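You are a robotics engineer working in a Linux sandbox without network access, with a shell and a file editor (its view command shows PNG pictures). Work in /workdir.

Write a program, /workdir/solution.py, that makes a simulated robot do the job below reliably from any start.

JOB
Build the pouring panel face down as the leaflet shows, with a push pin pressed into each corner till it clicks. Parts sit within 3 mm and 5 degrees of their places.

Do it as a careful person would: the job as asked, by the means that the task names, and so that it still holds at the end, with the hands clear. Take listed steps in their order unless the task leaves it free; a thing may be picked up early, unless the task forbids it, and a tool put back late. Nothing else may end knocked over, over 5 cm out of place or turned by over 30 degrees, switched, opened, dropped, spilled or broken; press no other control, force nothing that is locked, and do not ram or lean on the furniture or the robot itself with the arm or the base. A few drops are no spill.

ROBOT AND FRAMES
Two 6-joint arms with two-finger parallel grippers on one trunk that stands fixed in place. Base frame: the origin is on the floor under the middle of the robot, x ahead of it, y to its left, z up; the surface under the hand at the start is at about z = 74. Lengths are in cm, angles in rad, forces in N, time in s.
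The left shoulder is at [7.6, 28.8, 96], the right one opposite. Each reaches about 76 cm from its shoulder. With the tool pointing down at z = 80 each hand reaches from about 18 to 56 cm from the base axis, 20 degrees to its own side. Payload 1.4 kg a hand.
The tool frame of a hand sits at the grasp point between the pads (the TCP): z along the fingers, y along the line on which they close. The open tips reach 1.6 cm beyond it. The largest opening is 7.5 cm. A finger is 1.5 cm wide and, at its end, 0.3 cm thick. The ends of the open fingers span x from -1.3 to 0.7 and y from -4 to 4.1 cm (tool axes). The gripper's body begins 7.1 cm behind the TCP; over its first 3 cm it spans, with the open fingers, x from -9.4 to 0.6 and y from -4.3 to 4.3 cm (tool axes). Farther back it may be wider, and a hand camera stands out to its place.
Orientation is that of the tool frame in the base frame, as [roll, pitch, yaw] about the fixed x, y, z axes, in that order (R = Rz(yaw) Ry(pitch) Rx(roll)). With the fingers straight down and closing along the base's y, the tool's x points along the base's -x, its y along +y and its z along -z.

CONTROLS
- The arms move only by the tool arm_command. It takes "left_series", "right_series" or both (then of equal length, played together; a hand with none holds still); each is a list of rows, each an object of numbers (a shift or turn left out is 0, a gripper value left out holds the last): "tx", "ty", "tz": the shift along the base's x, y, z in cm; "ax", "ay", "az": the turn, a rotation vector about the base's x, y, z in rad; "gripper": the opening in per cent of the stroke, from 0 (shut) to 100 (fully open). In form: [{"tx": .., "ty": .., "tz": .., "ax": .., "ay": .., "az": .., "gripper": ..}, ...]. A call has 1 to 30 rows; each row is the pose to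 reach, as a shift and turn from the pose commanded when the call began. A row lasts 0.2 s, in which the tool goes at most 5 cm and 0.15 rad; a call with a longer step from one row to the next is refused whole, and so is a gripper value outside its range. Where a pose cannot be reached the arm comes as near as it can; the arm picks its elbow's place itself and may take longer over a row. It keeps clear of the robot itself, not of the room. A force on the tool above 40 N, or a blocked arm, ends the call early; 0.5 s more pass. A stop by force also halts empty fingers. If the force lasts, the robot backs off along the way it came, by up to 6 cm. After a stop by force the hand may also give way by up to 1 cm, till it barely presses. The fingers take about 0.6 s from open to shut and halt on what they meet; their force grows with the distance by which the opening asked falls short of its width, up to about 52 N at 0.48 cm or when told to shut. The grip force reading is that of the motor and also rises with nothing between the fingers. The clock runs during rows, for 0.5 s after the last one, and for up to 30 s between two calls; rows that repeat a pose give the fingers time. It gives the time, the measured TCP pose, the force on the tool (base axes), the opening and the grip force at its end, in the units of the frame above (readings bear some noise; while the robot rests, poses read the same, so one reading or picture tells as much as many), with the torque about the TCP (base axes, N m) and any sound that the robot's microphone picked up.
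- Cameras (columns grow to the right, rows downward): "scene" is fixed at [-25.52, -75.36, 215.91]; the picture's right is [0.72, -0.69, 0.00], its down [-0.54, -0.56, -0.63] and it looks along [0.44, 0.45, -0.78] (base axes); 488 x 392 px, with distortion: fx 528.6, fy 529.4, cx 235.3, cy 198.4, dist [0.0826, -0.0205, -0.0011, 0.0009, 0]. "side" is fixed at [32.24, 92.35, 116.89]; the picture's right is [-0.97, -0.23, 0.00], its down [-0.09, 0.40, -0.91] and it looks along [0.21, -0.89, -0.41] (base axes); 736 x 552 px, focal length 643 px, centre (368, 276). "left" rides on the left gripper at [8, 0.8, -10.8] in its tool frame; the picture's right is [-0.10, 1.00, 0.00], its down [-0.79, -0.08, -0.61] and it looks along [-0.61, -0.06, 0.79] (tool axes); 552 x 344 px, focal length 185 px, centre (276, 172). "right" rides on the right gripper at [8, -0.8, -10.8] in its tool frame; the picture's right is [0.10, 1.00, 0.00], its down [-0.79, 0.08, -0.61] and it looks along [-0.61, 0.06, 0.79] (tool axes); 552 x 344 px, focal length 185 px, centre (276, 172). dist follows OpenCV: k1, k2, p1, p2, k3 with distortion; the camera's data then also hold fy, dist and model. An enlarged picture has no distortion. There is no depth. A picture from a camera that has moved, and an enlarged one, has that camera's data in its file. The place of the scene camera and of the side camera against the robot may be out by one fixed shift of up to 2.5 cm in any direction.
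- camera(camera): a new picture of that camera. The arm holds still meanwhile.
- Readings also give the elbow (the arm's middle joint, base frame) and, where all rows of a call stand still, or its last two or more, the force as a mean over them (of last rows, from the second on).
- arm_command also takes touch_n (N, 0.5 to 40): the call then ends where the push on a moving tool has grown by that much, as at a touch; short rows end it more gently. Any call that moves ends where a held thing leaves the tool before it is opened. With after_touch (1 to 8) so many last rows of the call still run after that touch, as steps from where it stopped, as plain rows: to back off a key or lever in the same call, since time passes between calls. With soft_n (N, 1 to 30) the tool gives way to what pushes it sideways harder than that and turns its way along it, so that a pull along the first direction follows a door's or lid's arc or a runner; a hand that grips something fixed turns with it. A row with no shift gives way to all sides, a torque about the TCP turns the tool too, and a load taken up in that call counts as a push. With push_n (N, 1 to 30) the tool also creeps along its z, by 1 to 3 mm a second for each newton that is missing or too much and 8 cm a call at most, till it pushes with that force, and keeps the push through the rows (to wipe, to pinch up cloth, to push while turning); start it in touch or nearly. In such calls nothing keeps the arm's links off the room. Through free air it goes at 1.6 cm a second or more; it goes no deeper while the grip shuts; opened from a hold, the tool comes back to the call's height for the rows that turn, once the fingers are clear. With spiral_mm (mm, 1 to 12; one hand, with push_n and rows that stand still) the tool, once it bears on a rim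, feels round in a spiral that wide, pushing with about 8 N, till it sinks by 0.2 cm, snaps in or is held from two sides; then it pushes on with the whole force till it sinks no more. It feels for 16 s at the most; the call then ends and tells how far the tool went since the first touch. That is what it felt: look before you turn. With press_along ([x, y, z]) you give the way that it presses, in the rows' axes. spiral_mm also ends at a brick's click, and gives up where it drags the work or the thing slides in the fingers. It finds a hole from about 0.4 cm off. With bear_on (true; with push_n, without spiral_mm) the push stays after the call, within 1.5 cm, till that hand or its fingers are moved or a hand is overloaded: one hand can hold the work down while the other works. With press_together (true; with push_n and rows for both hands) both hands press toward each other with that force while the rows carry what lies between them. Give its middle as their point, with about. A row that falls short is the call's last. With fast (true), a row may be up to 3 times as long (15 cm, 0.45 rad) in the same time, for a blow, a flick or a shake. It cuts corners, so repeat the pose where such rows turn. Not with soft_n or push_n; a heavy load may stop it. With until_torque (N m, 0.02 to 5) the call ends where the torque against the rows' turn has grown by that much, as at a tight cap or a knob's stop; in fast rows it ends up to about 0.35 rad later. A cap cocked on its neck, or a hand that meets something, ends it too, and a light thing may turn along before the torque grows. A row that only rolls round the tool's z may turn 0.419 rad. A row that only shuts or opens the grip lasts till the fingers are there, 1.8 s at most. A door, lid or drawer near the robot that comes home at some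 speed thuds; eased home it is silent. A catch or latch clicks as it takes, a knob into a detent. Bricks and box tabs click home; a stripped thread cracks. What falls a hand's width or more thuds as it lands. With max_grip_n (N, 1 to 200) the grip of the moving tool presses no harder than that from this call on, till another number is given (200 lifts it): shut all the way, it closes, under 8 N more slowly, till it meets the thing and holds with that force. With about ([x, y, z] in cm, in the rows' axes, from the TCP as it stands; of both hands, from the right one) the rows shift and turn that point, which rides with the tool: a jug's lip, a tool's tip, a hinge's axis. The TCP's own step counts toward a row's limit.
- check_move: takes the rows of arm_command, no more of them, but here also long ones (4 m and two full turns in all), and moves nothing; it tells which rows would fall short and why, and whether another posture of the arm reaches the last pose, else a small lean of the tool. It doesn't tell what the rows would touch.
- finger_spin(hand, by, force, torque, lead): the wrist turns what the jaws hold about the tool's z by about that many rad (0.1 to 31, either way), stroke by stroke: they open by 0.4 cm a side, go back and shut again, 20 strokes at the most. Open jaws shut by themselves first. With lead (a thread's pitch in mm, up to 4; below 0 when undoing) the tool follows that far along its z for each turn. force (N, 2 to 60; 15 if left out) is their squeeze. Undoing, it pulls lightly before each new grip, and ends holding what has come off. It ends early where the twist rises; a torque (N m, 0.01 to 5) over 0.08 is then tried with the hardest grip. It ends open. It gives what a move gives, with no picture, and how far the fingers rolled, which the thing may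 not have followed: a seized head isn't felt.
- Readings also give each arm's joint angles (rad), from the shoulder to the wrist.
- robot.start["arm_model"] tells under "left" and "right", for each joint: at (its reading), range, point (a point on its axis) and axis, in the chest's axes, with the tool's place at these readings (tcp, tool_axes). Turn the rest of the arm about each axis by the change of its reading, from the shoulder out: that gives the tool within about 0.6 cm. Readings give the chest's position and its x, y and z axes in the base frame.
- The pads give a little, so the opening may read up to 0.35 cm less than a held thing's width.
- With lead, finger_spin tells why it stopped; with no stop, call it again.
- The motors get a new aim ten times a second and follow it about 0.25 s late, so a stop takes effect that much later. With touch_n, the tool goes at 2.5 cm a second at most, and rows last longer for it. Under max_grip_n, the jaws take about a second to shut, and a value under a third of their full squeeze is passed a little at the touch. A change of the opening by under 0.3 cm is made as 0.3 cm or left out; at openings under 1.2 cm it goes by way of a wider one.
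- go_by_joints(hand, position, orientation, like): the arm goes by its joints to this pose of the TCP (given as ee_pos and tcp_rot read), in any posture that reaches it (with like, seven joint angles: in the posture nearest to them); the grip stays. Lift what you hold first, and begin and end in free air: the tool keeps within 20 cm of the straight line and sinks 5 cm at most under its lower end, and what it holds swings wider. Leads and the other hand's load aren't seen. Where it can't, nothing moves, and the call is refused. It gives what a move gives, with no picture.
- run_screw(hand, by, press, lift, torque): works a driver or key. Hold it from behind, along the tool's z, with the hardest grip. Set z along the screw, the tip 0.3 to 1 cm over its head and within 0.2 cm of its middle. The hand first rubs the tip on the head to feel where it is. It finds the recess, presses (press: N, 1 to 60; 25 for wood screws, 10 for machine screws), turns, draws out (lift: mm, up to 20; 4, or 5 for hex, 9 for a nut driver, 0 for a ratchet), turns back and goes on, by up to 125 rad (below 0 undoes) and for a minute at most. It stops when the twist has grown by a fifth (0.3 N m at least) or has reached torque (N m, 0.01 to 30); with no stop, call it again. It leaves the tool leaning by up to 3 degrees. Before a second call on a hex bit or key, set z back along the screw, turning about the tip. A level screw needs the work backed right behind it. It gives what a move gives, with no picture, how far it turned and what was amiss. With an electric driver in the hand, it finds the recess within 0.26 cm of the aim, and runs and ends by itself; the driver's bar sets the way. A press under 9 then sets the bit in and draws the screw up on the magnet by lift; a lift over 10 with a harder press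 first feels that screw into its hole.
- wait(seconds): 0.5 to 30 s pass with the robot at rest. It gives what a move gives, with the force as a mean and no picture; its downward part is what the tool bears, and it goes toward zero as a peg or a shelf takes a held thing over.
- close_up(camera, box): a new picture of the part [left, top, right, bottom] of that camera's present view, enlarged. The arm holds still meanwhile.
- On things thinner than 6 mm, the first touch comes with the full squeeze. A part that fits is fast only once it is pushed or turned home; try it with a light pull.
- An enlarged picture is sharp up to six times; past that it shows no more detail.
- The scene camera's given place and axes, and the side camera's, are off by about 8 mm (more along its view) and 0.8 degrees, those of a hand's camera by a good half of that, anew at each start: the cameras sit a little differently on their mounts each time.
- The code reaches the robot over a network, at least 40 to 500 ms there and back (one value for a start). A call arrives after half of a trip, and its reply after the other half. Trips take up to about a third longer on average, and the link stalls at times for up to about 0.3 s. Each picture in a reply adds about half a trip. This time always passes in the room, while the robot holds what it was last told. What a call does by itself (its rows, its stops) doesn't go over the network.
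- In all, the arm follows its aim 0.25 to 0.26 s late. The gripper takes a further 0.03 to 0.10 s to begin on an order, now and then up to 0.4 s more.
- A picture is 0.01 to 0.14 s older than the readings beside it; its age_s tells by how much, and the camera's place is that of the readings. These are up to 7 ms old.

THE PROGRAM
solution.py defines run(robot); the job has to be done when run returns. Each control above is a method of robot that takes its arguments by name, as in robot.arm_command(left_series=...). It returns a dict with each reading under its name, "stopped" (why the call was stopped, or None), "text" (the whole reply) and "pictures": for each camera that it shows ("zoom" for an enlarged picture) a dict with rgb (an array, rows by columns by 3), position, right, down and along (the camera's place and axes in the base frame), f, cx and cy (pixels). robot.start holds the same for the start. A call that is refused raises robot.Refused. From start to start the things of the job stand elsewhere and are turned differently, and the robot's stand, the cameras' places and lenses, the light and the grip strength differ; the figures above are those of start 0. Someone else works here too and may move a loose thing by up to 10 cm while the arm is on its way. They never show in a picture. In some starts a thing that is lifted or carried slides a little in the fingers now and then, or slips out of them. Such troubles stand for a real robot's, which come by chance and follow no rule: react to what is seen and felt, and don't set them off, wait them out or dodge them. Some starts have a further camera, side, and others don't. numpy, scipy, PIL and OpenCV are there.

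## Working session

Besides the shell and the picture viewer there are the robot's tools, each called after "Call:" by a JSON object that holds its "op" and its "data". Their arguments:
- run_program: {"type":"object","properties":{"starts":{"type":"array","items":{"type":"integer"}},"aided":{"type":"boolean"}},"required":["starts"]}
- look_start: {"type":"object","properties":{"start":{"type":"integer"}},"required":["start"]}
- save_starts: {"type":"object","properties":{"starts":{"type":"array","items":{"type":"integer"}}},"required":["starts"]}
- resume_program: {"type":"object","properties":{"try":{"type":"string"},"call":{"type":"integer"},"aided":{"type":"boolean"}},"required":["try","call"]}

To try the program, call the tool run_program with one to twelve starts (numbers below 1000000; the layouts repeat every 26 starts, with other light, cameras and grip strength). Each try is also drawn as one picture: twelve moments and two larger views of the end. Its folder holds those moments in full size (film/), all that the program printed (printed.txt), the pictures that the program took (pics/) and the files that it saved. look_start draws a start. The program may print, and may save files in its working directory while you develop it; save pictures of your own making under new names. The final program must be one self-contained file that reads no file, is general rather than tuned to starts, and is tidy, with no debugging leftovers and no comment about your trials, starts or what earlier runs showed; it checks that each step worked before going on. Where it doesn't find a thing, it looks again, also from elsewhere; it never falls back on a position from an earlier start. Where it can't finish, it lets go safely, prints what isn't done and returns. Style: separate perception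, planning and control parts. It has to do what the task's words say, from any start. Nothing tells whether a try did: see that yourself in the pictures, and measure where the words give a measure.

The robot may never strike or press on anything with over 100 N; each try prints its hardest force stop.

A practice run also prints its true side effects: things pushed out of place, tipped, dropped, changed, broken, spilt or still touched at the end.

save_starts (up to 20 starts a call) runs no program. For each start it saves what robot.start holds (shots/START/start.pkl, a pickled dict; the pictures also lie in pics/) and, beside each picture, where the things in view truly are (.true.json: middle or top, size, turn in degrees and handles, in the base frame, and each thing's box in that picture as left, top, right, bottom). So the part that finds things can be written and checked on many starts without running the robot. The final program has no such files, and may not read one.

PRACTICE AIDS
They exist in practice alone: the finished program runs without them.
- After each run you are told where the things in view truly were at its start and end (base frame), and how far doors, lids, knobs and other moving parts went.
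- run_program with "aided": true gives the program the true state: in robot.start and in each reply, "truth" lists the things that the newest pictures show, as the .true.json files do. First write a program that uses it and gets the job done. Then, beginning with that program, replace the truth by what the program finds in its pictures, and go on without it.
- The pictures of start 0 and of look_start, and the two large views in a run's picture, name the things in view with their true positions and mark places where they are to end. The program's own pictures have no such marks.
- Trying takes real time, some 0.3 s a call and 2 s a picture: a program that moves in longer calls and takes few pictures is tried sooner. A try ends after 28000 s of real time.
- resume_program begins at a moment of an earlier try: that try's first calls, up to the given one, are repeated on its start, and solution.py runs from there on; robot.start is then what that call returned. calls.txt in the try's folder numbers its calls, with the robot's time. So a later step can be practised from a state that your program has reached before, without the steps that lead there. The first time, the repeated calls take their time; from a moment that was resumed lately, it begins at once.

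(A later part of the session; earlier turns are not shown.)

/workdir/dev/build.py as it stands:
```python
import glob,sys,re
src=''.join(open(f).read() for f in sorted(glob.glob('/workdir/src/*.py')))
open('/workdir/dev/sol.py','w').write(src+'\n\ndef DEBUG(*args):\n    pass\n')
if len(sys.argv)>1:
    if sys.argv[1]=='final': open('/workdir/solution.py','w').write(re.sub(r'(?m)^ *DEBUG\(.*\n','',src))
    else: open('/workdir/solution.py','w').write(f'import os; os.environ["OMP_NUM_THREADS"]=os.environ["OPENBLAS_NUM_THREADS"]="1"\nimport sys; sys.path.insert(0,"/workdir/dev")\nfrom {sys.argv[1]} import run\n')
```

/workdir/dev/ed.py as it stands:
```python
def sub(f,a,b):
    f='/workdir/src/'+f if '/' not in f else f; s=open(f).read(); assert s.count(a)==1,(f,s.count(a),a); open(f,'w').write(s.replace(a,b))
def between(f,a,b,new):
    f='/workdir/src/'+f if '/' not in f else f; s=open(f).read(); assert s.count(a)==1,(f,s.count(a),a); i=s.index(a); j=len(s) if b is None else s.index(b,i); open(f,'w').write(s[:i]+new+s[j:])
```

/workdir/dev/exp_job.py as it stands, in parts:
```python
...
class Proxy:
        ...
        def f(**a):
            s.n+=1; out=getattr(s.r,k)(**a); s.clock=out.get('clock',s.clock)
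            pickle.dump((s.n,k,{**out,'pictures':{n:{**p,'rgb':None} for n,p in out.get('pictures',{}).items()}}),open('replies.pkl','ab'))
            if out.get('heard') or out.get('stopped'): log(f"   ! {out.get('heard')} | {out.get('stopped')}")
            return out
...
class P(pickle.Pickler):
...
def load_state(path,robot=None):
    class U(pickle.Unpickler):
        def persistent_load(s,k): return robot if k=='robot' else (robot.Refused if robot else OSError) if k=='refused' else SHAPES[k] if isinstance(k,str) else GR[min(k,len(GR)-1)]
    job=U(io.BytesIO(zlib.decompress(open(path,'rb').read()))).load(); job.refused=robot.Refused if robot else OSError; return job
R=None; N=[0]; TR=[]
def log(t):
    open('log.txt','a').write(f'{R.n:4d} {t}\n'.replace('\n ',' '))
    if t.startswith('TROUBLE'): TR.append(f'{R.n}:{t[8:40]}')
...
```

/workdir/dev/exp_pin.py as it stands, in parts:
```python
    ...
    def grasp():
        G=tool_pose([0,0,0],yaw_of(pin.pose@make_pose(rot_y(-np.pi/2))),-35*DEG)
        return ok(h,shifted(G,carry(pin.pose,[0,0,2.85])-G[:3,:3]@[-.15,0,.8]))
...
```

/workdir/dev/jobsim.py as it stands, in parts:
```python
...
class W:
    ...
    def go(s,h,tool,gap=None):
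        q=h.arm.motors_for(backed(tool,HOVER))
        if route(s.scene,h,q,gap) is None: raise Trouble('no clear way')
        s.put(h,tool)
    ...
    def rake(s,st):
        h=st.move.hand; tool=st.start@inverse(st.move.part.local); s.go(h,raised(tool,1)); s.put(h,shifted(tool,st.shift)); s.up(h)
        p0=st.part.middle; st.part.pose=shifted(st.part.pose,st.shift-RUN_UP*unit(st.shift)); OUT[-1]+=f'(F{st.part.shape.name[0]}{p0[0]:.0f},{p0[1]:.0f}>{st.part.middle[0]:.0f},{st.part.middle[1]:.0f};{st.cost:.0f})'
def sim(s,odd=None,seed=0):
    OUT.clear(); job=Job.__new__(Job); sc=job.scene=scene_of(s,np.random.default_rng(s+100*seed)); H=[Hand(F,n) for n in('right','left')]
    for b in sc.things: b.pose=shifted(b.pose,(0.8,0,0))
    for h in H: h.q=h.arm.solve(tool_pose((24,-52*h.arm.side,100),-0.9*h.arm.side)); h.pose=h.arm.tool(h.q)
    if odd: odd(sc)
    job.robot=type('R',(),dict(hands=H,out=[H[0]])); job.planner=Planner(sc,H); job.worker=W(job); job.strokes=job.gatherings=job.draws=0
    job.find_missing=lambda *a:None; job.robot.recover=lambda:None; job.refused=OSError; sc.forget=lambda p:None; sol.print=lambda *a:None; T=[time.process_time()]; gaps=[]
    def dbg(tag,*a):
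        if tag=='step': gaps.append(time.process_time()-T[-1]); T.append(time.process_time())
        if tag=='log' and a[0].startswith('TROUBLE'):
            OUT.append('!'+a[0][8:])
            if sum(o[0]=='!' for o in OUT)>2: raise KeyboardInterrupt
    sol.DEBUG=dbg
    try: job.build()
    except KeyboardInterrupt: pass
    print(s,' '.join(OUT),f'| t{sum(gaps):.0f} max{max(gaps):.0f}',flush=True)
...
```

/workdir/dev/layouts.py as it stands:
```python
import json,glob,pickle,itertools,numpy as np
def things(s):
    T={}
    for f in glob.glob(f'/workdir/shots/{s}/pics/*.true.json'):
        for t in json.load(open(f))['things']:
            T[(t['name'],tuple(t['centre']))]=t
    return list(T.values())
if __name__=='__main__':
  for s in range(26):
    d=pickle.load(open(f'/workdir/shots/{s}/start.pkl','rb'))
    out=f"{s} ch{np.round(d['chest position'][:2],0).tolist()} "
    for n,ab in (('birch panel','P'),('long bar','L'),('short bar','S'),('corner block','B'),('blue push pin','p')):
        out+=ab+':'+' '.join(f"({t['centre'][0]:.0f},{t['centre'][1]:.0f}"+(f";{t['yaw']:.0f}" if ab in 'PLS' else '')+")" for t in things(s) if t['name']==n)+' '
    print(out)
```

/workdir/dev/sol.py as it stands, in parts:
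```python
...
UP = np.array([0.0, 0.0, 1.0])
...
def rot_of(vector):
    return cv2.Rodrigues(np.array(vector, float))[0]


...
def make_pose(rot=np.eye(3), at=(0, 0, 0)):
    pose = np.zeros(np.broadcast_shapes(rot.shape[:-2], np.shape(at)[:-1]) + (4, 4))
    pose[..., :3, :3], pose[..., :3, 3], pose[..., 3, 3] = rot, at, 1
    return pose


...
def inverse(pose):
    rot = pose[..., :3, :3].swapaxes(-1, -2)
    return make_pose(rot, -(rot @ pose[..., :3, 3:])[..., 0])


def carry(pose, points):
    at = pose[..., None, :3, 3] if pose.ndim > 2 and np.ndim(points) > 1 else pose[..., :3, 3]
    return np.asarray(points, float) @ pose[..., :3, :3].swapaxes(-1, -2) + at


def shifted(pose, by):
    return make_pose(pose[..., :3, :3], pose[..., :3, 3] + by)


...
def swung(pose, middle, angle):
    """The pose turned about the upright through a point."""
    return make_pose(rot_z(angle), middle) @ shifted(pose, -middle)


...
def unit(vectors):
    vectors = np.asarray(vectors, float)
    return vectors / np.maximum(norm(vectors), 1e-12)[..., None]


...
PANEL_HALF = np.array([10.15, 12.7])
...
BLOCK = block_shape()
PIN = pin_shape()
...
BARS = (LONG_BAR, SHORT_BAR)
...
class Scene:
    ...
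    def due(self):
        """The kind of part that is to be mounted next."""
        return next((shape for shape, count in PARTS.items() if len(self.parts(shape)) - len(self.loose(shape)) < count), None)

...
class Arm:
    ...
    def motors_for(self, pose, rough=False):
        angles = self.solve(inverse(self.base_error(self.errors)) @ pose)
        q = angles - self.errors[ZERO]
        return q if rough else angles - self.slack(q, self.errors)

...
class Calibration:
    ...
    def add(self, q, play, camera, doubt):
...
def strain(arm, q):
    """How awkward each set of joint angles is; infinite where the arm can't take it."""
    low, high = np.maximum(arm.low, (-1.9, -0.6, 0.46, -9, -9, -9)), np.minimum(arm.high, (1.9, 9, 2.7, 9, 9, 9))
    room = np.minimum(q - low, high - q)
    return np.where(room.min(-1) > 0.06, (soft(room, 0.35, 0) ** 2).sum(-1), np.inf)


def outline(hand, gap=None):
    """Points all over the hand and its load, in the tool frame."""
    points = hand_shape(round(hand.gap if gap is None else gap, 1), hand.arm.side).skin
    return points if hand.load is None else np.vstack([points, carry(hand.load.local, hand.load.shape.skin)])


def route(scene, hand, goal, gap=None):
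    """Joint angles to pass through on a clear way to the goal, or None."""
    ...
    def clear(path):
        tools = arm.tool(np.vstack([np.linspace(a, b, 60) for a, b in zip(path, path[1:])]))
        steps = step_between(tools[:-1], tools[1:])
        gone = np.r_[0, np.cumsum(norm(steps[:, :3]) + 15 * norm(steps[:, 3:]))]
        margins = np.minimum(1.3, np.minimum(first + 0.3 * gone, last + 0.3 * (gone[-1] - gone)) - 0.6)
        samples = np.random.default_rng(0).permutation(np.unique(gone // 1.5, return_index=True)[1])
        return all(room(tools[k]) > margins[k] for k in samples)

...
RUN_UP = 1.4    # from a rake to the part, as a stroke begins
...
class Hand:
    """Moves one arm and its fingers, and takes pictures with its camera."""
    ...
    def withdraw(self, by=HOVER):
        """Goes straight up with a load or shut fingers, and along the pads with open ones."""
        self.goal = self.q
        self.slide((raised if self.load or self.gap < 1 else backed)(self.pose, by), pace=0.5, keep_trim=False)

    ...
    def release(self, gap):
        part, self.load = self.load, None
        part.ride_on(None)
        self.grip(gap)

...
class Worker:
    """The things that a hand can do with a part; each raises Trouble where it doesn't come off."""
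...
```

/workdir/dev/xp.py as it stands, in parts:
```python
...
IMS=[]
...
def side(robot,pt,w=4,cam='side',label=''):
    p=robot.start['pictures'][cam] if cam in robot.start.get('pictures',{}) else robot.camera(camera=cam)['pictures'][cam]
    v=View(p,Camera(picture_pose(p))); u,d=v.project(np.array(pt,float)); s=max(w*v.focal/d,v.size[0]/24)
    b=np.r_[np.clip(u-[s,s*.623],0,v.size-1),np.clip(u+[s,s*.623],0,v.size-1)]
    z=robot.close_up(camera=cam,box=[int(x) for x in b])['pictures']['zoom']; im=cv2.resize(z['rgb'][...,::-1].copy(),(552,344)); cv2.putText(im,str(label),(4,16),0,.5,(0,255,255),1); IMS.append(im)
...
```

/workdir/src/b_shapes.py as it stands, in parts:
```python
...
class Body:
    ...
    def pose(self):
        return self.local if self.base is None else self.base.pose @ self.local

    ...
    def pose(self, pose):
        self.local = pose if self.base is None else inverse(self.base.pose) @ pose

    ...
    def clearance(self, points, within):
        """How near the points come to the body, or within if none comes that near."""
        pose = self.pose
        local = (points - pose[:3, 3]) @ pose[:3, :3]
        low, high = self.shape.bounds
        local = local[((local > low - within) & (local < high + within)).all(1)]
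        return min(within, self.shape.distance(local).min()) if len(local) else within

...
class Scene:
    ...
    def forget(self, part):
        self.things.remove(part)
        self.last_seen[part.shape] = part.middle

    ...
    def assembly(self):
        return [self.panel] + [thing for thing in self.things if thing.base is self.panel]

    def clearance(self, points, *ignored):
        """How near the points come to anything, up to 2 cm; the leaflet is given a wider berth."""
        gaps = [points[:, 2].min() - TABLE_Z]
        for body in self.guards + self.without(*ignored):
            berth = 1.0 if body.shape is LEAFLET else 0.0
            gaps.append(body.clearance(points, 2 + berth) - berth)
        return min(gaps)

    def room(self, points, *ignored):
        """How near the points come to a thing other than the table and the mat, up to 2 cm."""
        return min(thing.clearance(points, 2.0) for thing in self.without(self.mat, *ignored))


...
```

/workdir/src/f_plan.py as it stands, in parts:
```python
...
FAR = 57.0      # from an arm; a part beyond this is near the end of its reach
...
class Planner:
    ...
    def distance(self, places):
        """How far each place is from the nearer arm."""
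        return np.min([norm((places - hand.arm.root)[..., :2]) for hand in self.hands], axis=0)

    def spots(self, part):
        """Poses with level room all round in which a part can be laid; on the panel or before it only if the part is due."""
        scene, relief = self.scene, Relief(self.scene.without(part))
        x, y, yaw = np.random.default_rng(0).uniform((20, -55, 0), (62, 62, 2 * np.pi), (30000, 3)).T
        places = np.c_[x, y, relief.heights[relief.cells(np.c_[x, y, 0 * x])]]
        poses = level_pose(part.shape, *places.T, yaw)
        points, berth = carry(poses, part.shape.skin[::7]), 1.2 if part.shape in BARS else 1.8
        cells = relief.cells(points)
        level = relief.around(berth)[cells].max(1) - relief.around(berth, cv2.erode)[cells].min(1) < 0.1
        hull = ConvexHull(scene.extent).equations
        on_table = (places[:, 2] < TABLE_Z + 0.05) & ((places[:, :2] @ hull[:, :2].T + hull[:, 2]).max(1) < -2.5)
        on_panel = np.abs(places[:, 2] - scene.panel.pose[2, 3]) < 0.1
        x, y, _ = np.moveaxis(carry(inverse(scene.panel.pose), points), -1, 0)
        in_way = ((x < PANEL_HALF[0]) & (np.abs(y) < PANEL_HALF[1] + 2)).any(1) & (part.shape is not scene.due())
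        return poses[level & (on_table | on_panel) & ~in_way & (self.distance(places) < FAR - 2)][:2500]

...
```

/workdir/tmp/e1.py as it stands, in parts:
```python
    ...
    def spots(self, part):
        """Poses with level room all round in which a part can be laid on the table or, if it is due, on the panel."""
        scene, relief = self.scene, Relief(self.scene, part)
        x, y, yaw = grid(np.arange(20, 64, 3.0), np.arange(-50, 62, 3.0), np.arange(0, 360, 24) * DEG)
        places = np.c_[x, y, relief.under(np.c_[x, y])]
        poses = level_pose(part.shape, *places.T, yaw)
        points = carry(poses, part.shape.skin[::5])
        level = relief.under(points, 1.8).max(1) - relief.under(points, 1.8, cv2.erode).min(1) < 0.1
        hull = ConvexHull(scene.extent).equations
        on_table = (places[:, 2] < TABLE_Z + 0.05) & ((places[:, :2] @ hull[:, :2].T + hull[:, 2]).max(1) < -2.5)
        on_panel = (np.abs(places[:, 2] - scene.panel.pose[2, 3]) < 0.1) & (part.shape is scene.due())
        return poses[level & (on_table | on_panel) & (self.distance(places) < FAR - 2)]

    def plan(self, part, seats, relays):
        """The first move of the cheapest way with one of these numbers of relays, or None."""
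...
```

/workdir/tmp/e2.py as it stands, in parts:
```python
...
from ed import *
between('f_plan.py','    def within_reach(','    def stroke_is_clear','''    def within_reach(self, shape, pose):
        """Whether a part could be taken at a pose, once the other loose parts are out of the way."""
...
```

```bash
cd /workdir; python3 - <<'E'
import sys; sys.path.insert(0,'dev')
from ed import *
sub('f_plan.py','''        """Poses with level room all round in which a part can be laid; on the panel or before it only if the part is due."""''','''        """Poses with level room all round in which a part can be laid: not before the panel, and on it only if due."""''')
sub('f_plan.py','''        on_panel = np.abs(places[:, 2] - scene.panel.pose[2, 3]) < 0.1
        x, y, _ = np.moveaxis(carry(inverse(scene.panel.pose), points), -1, 0)
        in_way = ((x < PANEL_HALF[0]) & (np.abs(y) < PANEL_HALF[1] + 2)).any(1) & (part.shape is not scene.due())
        return poses[level & (on_table | on_panel) & ~in_way & (self.distance(places) < FAR - 2)][:2500]''','''        on_panel = (np.abs(places[:, 2] - scene.panel.pose[2, 3]) < 0.1) & (part.shape is scene.due())
        x, y, _ = np.moveaxis(carry(inverse(scene.panel.pose), points), -1, 0)
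        before = ((x < -PANEL_HALF[0]) & (np.abs(y) < PANEL_HALF[1] + 2)).any(1)
        return poses[level & (on_table | on_panel) & ~before & (self.distance(places) < FAR - 2)][:2500]''')
E
python3 dev/build.py exp_job; cd dev; export OMP_NUM_THREADS=1 OPENBLAS_NUM_THREADS=1; cat ../tmp/js1.txt | tail -1; (timeout 560 python3 jobsim.py 17 43 69 14 > ../tmp/js1.txt 2>&1 &); timeout 560 python3 jobsim.py 19 45 71 20 46 22; sleep 45; cat ../tmp/js1.txt
```

```text
0 rL(Fp81,-24>72,-30;-16)y49,7 lLm0.1 lLm1.9 rSm1.0 rCy49,-13 rPey58,-31 lSm1.0 lCm0.3 rCm0.3 lCm1.8 rCm1.8 rPm0.1 rPy48,-11 rPm0.1 rPy52,-12 rPm1.9 rPey44,-13 lPm1.9 | t20 max3
19 rS(Fc74,3>66,4;-13)(Fp77,-11>76,-22;-10)(Fp76,-22>72,-25;-10)y44,-1 lCy42,37 lLm1.9 PULL lLm0.4 lSm1.0 lCy51,37 rPy42,-3 rSm1.0 lCm0.3 lCm0.3 rCm1.8 lCm1.8 lPm0.1 rPy44,-3 lPm0.1 rPy38,-1 rPm1.9 rPy38,-1 rPm1.9 | t42 max9
19 rS(Fc74,3>66,4;-13)(Fp76,-11>73,-15;-5)y44,-1 rS(Fp73,-15>72,-20;-8)y44,-1 lCy42,37 lLm1.9 PULL lLm0.4 lSm1.0 lCy51,37 rPy40,-8 rSm1.0 lCm0.3 lCm0.3 rCm1.8 lCm1.8 rPm0.1 rPm1.9 rPy39,-14 lPm0.1 rPy38,-1 rPm1.9 | t51 max8
19 rS(Fc74,3>66,4;-13)(Fp76,-10>72,-17;-7)y44,-1 lL(Fp72,-17>72,-22;-14)y53,17 lCy52,37 lLm1.9 PULL lLm0.4 lSm1.0 lCy52,-3 rPey61,-22 rSm1.0 lCm0.4 lCm0.3 rCm1.8 lCm1.8 rPm0.1 rPm1.9 rPy39,-14 lPm0.1 rPy38,-1 rPm1.9 | t54 max9
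20 rS(Fc78,-25>74,-22;-9)y45,-12 lLm1.9 PULL lLm0.3 rSm1.0 lPy49,26 rCy39,28 lSm1.1 lCm0.3 rCm0.7 lCm1.8 lCy49,7 lCm1.8 rPm0.1 lPm0.1 rPm1.9 rPy40,-11 rPm1.9 | t23 max3
20 rS(Fc78,-25>74,-22;-9)y45,-12 lLm1.9 PULL lLm0.3 rSm1.0 lPy39,27 rC !no clear wayy42,-13 lSm1.1 lCm0.3 rCm0.3 rCm1.8 lCm1.8 lPm0.1 rPm0.1 rPm1.9 rPy49,-13 rPm1.9 | t23 max3
22 rS(Fc76,-25>74,-36;-10)(Fc74,-36>65,-42;-12)y42,-11 lLm1.9 PULL lLm0.3 rSm1.0 rCy49,-13 rPy40,-11 lSm1.0 rCm0.3 lCm0.3 rCm1.8 lCm1.8 rPm0.1 rPm0.1 rPm1.9 rPy48,-11 rPm1.9 | t20 max3
17 rS(Fc76,-43>65,-45;-13)(Fp80,-30>74,-21;-10)(Fp74,-21>71,-17;-10)y41,-18 lL(Fp71,-17>71,-14;-7)y59,24 lLm1.9 PULL lLm0.2 rSm1.0 rCy50,-19 rPy37,20 rPy39,-18 rSm1.0 lCm0.3 rCm0.3 lCm1.8 rCm1.8 lPm0.1 rPm0.1 rPm1.9 rPy41,-16 rPm1.9 | t47 max6
17 rS(Fc76,-43>65,-45;-13)(Fp80,-30>74,-21;-10)(Fp74,-21>71,-17;-10)y41,-18 lL(Fp71,-17>71,-14;-7)y59,24 lLm1.9 PULL lLm0.2 rSm1.0 rCy50,-19 rPy37,20 rPy39,-18 rSm1.0 lCm0.3 rCm0.3 lCm1.8 rCm1.8 lPm0.1 rPm0.1 rPm1.9 rPy41,-16 rPm1.9 | t46 max6
17 rS(Fp80,-30>72,-38;-19)(Fc76,-43>72,-46;-12)y59,-20 lLm1.9 PULL lLm0.2 rSm1.0 rCy46,23 rPey46,-19 rPy37,20 rSm1.0 lCm0.3 rCm0.3 lCm1.8 lCm1.8 lPm0.1 rPm0.1 rPm1.9 rPm1.9 | t25 max6
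14 rS(Fp74,-26>70,-33;-15)(Fc78,-14>71,-6;-13)y49,-12 lL(Fc71,-6>65,4;-10)y47,8 lLm0.1 lLm1.9 rSm1.0 rPy34,26 lCy48,27 rPy35,-14 lSm1.0 lCm0.3 rCm0.3 lCm1.8 lCm1.8 lPm0.1 rPm0.1 rPm1.9 rPy48,-11 rPm1.9 | t48 max11
.9 rSm1.0 rPy34,26 lCy48,27 rPy35,-14 lSm1.0 lCm0.3 rCm0.3 lCm1.8 lCm1.8 lPm0.1 rPm0.1 rPm1.9 rPy48,-11 rPm1.9 | t59 max14
```

```bash
cd /workdir; cat > tmp/t1.py <<'E'
import sys,glob; sys.path.insert(0,'/workdir/dev')
from exp_job import *
import exp_job,layouts
exp_job.R=type('R',(),dict(Refused=OSError))
for d in sorted(glob.glob('/workdir/runs/04[01]_*')):
    fs=sorted(int(f.split('/')[-1][:-4]) for f in glob.glob(d+'/st/*.pkl'))
    if not fs: continue
    job=load_state(f'{d}/st/{fs[0]}.pkl'); sc=job.scene
    s=int(d.split('start')[1]); p=sc.panel.pose; P=[t for t in layouts.things(s%26) if t['name']=='birch panel']; px,py=P[0]['centre'][:2] if P else (52,7)
    H=job.robot.hands
    print(s,(p[:2,3]-[px,py]).round(1),[h.arm.root.round(1).tolist() for h in H],[(h.arm.errors[BASE][:2]).round(1).tolist() for h in H], 'eff',[round(p[0,3]-px-h.arm.errors[BASE][0]-(h.arm.root[0]-7.6),1) for h in H])
E
OMP_NUM_THREADS=1 python3 tmp/t1.py; python3 -c "
import sys; sys.path.insert(0,'dev')
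from plansim import *
print(Hand(F,'right').arm.root)"
```

```text
0 [-0.5 -0.6] [[6.0, -30.0, 96.0], [6.0, 30.0, 96.0]] [[-0.0, 0.0], [-1.5, -0.4]] eff [np.float64(1.1), np.float64(2.6)]
1 [-1.2  0.6] [[6.0, -30.0, 96.0], [6.0, 30.0, 96.0]] [[-0.0, -0.0], [-0.2, -0.2]] eff [np.float64(0.4), np.float64(0.6)]
12 [ 0.5 -0.9] [[6.0, -30.0, 96.0], [6.0, 30.0, 96.0]] [[0.0, 0.0], [1.2, -1.1]] eff [np.float64(2.0), np.float64(0.9)]
13 [-1.2  0.4] [[6.0, -30.0, 96.0], [6.0, 30.0, 96.0]] [[0.0, 0.0], [-0.1, 0.2]] eff [np.float64(0.4), np.float64(0.5)]
14 [ 1.1 -0.4] [[6.0, -30.0, 96.0], [6.0, 30.0, 96.0]] [[-0.0, -0.0], [0.2, -0.6]] eff [np.float64(2.7), np.float64(2.5)]
17 [ 1.3 -0.4] [[6.0, -30.0, 96.0], [6.0, 30.0, 96.0]] [[-0.0, -0.0], [1.2, 0.0]] eff [np.float64(2.9), np.float64(1.6)]
19 [2.  0.1] [[6.0, -30.0, 96.0], [6.0, 30.0, 96.0]] [[0.0, -0.0], [3.0, 0.0]] eff [np.float64(3.6), np.float64(0.6)]
20 [ 1.5 -0.1] [[6.0, -30.0, 96.0], [6.0, 30.0, 96.0]] [[-0.0, 0.0], [1.2, -0.3]] eff [np.float64(3.1), np.float64(1.9)]
22 [-0.2 -0.1] [[6.0, -30.0, 96.0], [6.0, 30.0, 96.0]] [[-0.0, 0.0], [-0.2, 0.5]] eff [np.float64(1.4), np.float64(1.6)]
4 [ 0.4 -0. ] [[6.0, -30.0, 96.0], [6.0, 30.0, 96.0]] [[-0.0, 0.0], [0.4, -0.3]] eff [np.float64(2.0), np.float64(1.6)]
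28 [-0.2  0.8] [[6.0, -30.0, 96.0], [6.0, 30.0, 96.0]] [[0.0, -0.0], [-2.5, -0.0]] eff [np.float64(1.3), np.float64(3.8)]
29 [-0.2 -0. ] [[6.0, -30.0, 96.0], [6.0, 30.0, 96.0]] [[-0.0, 0.0], [0.1, -0.3]] eff [np.float64(1.4), np.float64(1.3)]
31 [ 0.6 -0.2] [[6.0, -30.0, 96.0], [6.0, 30.0, 96.0]] [[0.0, -0.0], [0.9, 0.2]] eff [np.float64(2.2), np.float64(1.3)]
36 [-0.6 -0.3] [[6.0, -30.0, 96.0], [6.0, 30.0, 96.0]] [[-0.0, -0.0], [-1.0, -0.4]] eff [np.float64(1.0), np.float64(2.0)]
37 [-1.  -0.4] [[6.0, -30.0, 96.0], [6.0, 30.0, 96.0]] [[0.0, -0.0], [-1.0, -0.0]] eff [np.float64(0.6), np.float64(1.6)]
38 [ 0.4 -0.8] [[6.0, -30.0, 96.0], [6.0, 30.0, 96.0]] [[0.0, -0.0], [1.2, -1.0]] eff [np.float64(2.1), np.float64(0.9)]
40 [ 1.1 -0.4] [[6.0, -30.0, 96.0], [6.0, 30.0, 96.0]] [[-0.0, -0.0], [0.2, -0.6]] eff [np.float64(2.7), np.float64(2.5)]
41 [-1.6  0. ] [[6.0, -30.0, 96.0], [6.0, 30.0, 96.0]] [[-0.0, 0.0], [0.1, -0.6]] eff [np.float64(0.0), np.float64(-0.1)]
45 [1.9 0.1] [[6.0, -30.0, 96.0], [6.0, 30.0, 96.0]] [[-0.0, -0.0], [2.9, 0.0]] eff [np.float64(3.6), np.float64(0.6)]
58 [ 1.4 -0. ] [[6.0, -30.0, 96.0], [6.0, 30.0, 96.0]] [[-0.0, 0.0], [2.0, 0.3]] eff [np.float64(3.0), np.float64(0.9)]
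69 [ 1.3 -0.4] [[6.0, -30.0, 96.0], [6.0, 30.0, 96.0]] [[-0.0, -0.0], [1.1, 0.1]] eff [np.float64(2.9), np.float64(1.8)]
[  6.01 -29.99  96.  ]
```

```bash
cd /workdir; cat > dev/exp_drop.py <<'E'
"""the job, with parts let go on purpose over the panel"""
import exp_job as E
from xp import *
E.MAXTR=16
mount=Worker.mount; DONE=set(); RNG=[]
def dropping(s,move):
    hand,part,sc=move.hand,move.part,s.scene
    if not RNG: RNG.append(np.random.default_rng(int(E.R.start['pictures'][hand.name]['rgb'].sum())))
    rng=RNG[0]; key=len(sc.assembly())
    if key in DONE or rng.random()>{PIN:0.3,BLOCK:0.6}.get(part.shape,0.6): DONE.add(key); return mount(s,move)
    DONE.add(key)
    for _ in range(200):
        at=sc.panel.pose[:3,3]+np.r_[rng.uniform(-7,10),rng.uniform(-15,15),rng.uniform(6,9)]
        P=make_pose(rot_of(rng.normal(0,(.2,.2,.6)))@(move.put if rng.random()<.5 else part.pose)[:3,:3],at)@make_pose(at=-np.mean(part.shape.bounds,0))
        tool=P@inverse(part.local); q=hand.arm.motors_for(tool)
        if np.isfinite(strain(hand.arm,q)) and sc.clearance(carry(tool,outline(hand,7.5)),part)>1.5 and route(sc,hand,q): break
    else: return mount(s,move)
    s.robot.go(hand,q); E.log(f'DROP {part.shape.name} at {(part.middle-sc.panel.pose[:3,3]).round(1)}')
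    hand.release(min(move.grasp.opening+1,7.5)); sc.forget(part); hand.withdraw()
    IMS.clear(); side(E.R,part.middle*(1,1,0)+(0,0,75),17,'scene',f'{E.R.n} drop'); os.makedirs('v',exist_ok=True); cv2.imwrite(f'v/{E.R.n:04d}_d.jpg',IMS.pop())
import os
Worker.mount=dropping
run=E.run
E
python3 dev/build.py exp_drop; python3 - <<'E'
import sys; sys.path.insert(0,'/workdir/dev')
from ed import *
f='/workdir/dev/jobsim.py'
sub(f,"    for b in sc.things: b.pose=shifted(b.pose,(0.8,0,0))\n","    ox,lx={17:(1.3,1.2),19:(2,3),20:(1.5,1.2),22:(-.2,-.2),14:(1.1,.2),12:(.5,1.2),13:(-1.2,-.1),0:(-.5,-1.5),2:(-.2,-2.5)}.get(s,(1,0)); H[1].arm.errors[6]=lx; job.rng=np.random.default_rng(seed)\n    for b in sc.things: b.pose=shifted(b.pose,(ox+.3,0,0))\n")
sub(f,"st.part.pose=shifted(st.part.pose,st.shift-RUN_UP*unit(st.shift));","""d=st.shift-RUN_UP*unit(st.shift); P0=st.part.pose; g=s.job.rng
        for _ in range(20):
            st.part.pose=swung(shifted(P0,d*g.uniform(.85,1.05)+np.cross(UP,d)*g.normal(0,.15)),p0+d,g.normal(0,.1 if st.part.shape in BARS else .7))
            if s.scene.room(carry(st.part.pose,st.part.shape.skin),st.part,h.load)>0: break
        else: st.part.pose=shifted(P0,d)
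       """)
E
cd dev; export OMP_NUM_THREADS=1 OPENBLAS_NUM_THREADS=1; nohup python3 jobsim.py 17 19 20 43 45 46 69 71 72 95 97 98 14 40 22 48 > ../tmp/js1.txt 2>&1 &
sleep 1
```

```text
(no output)
```

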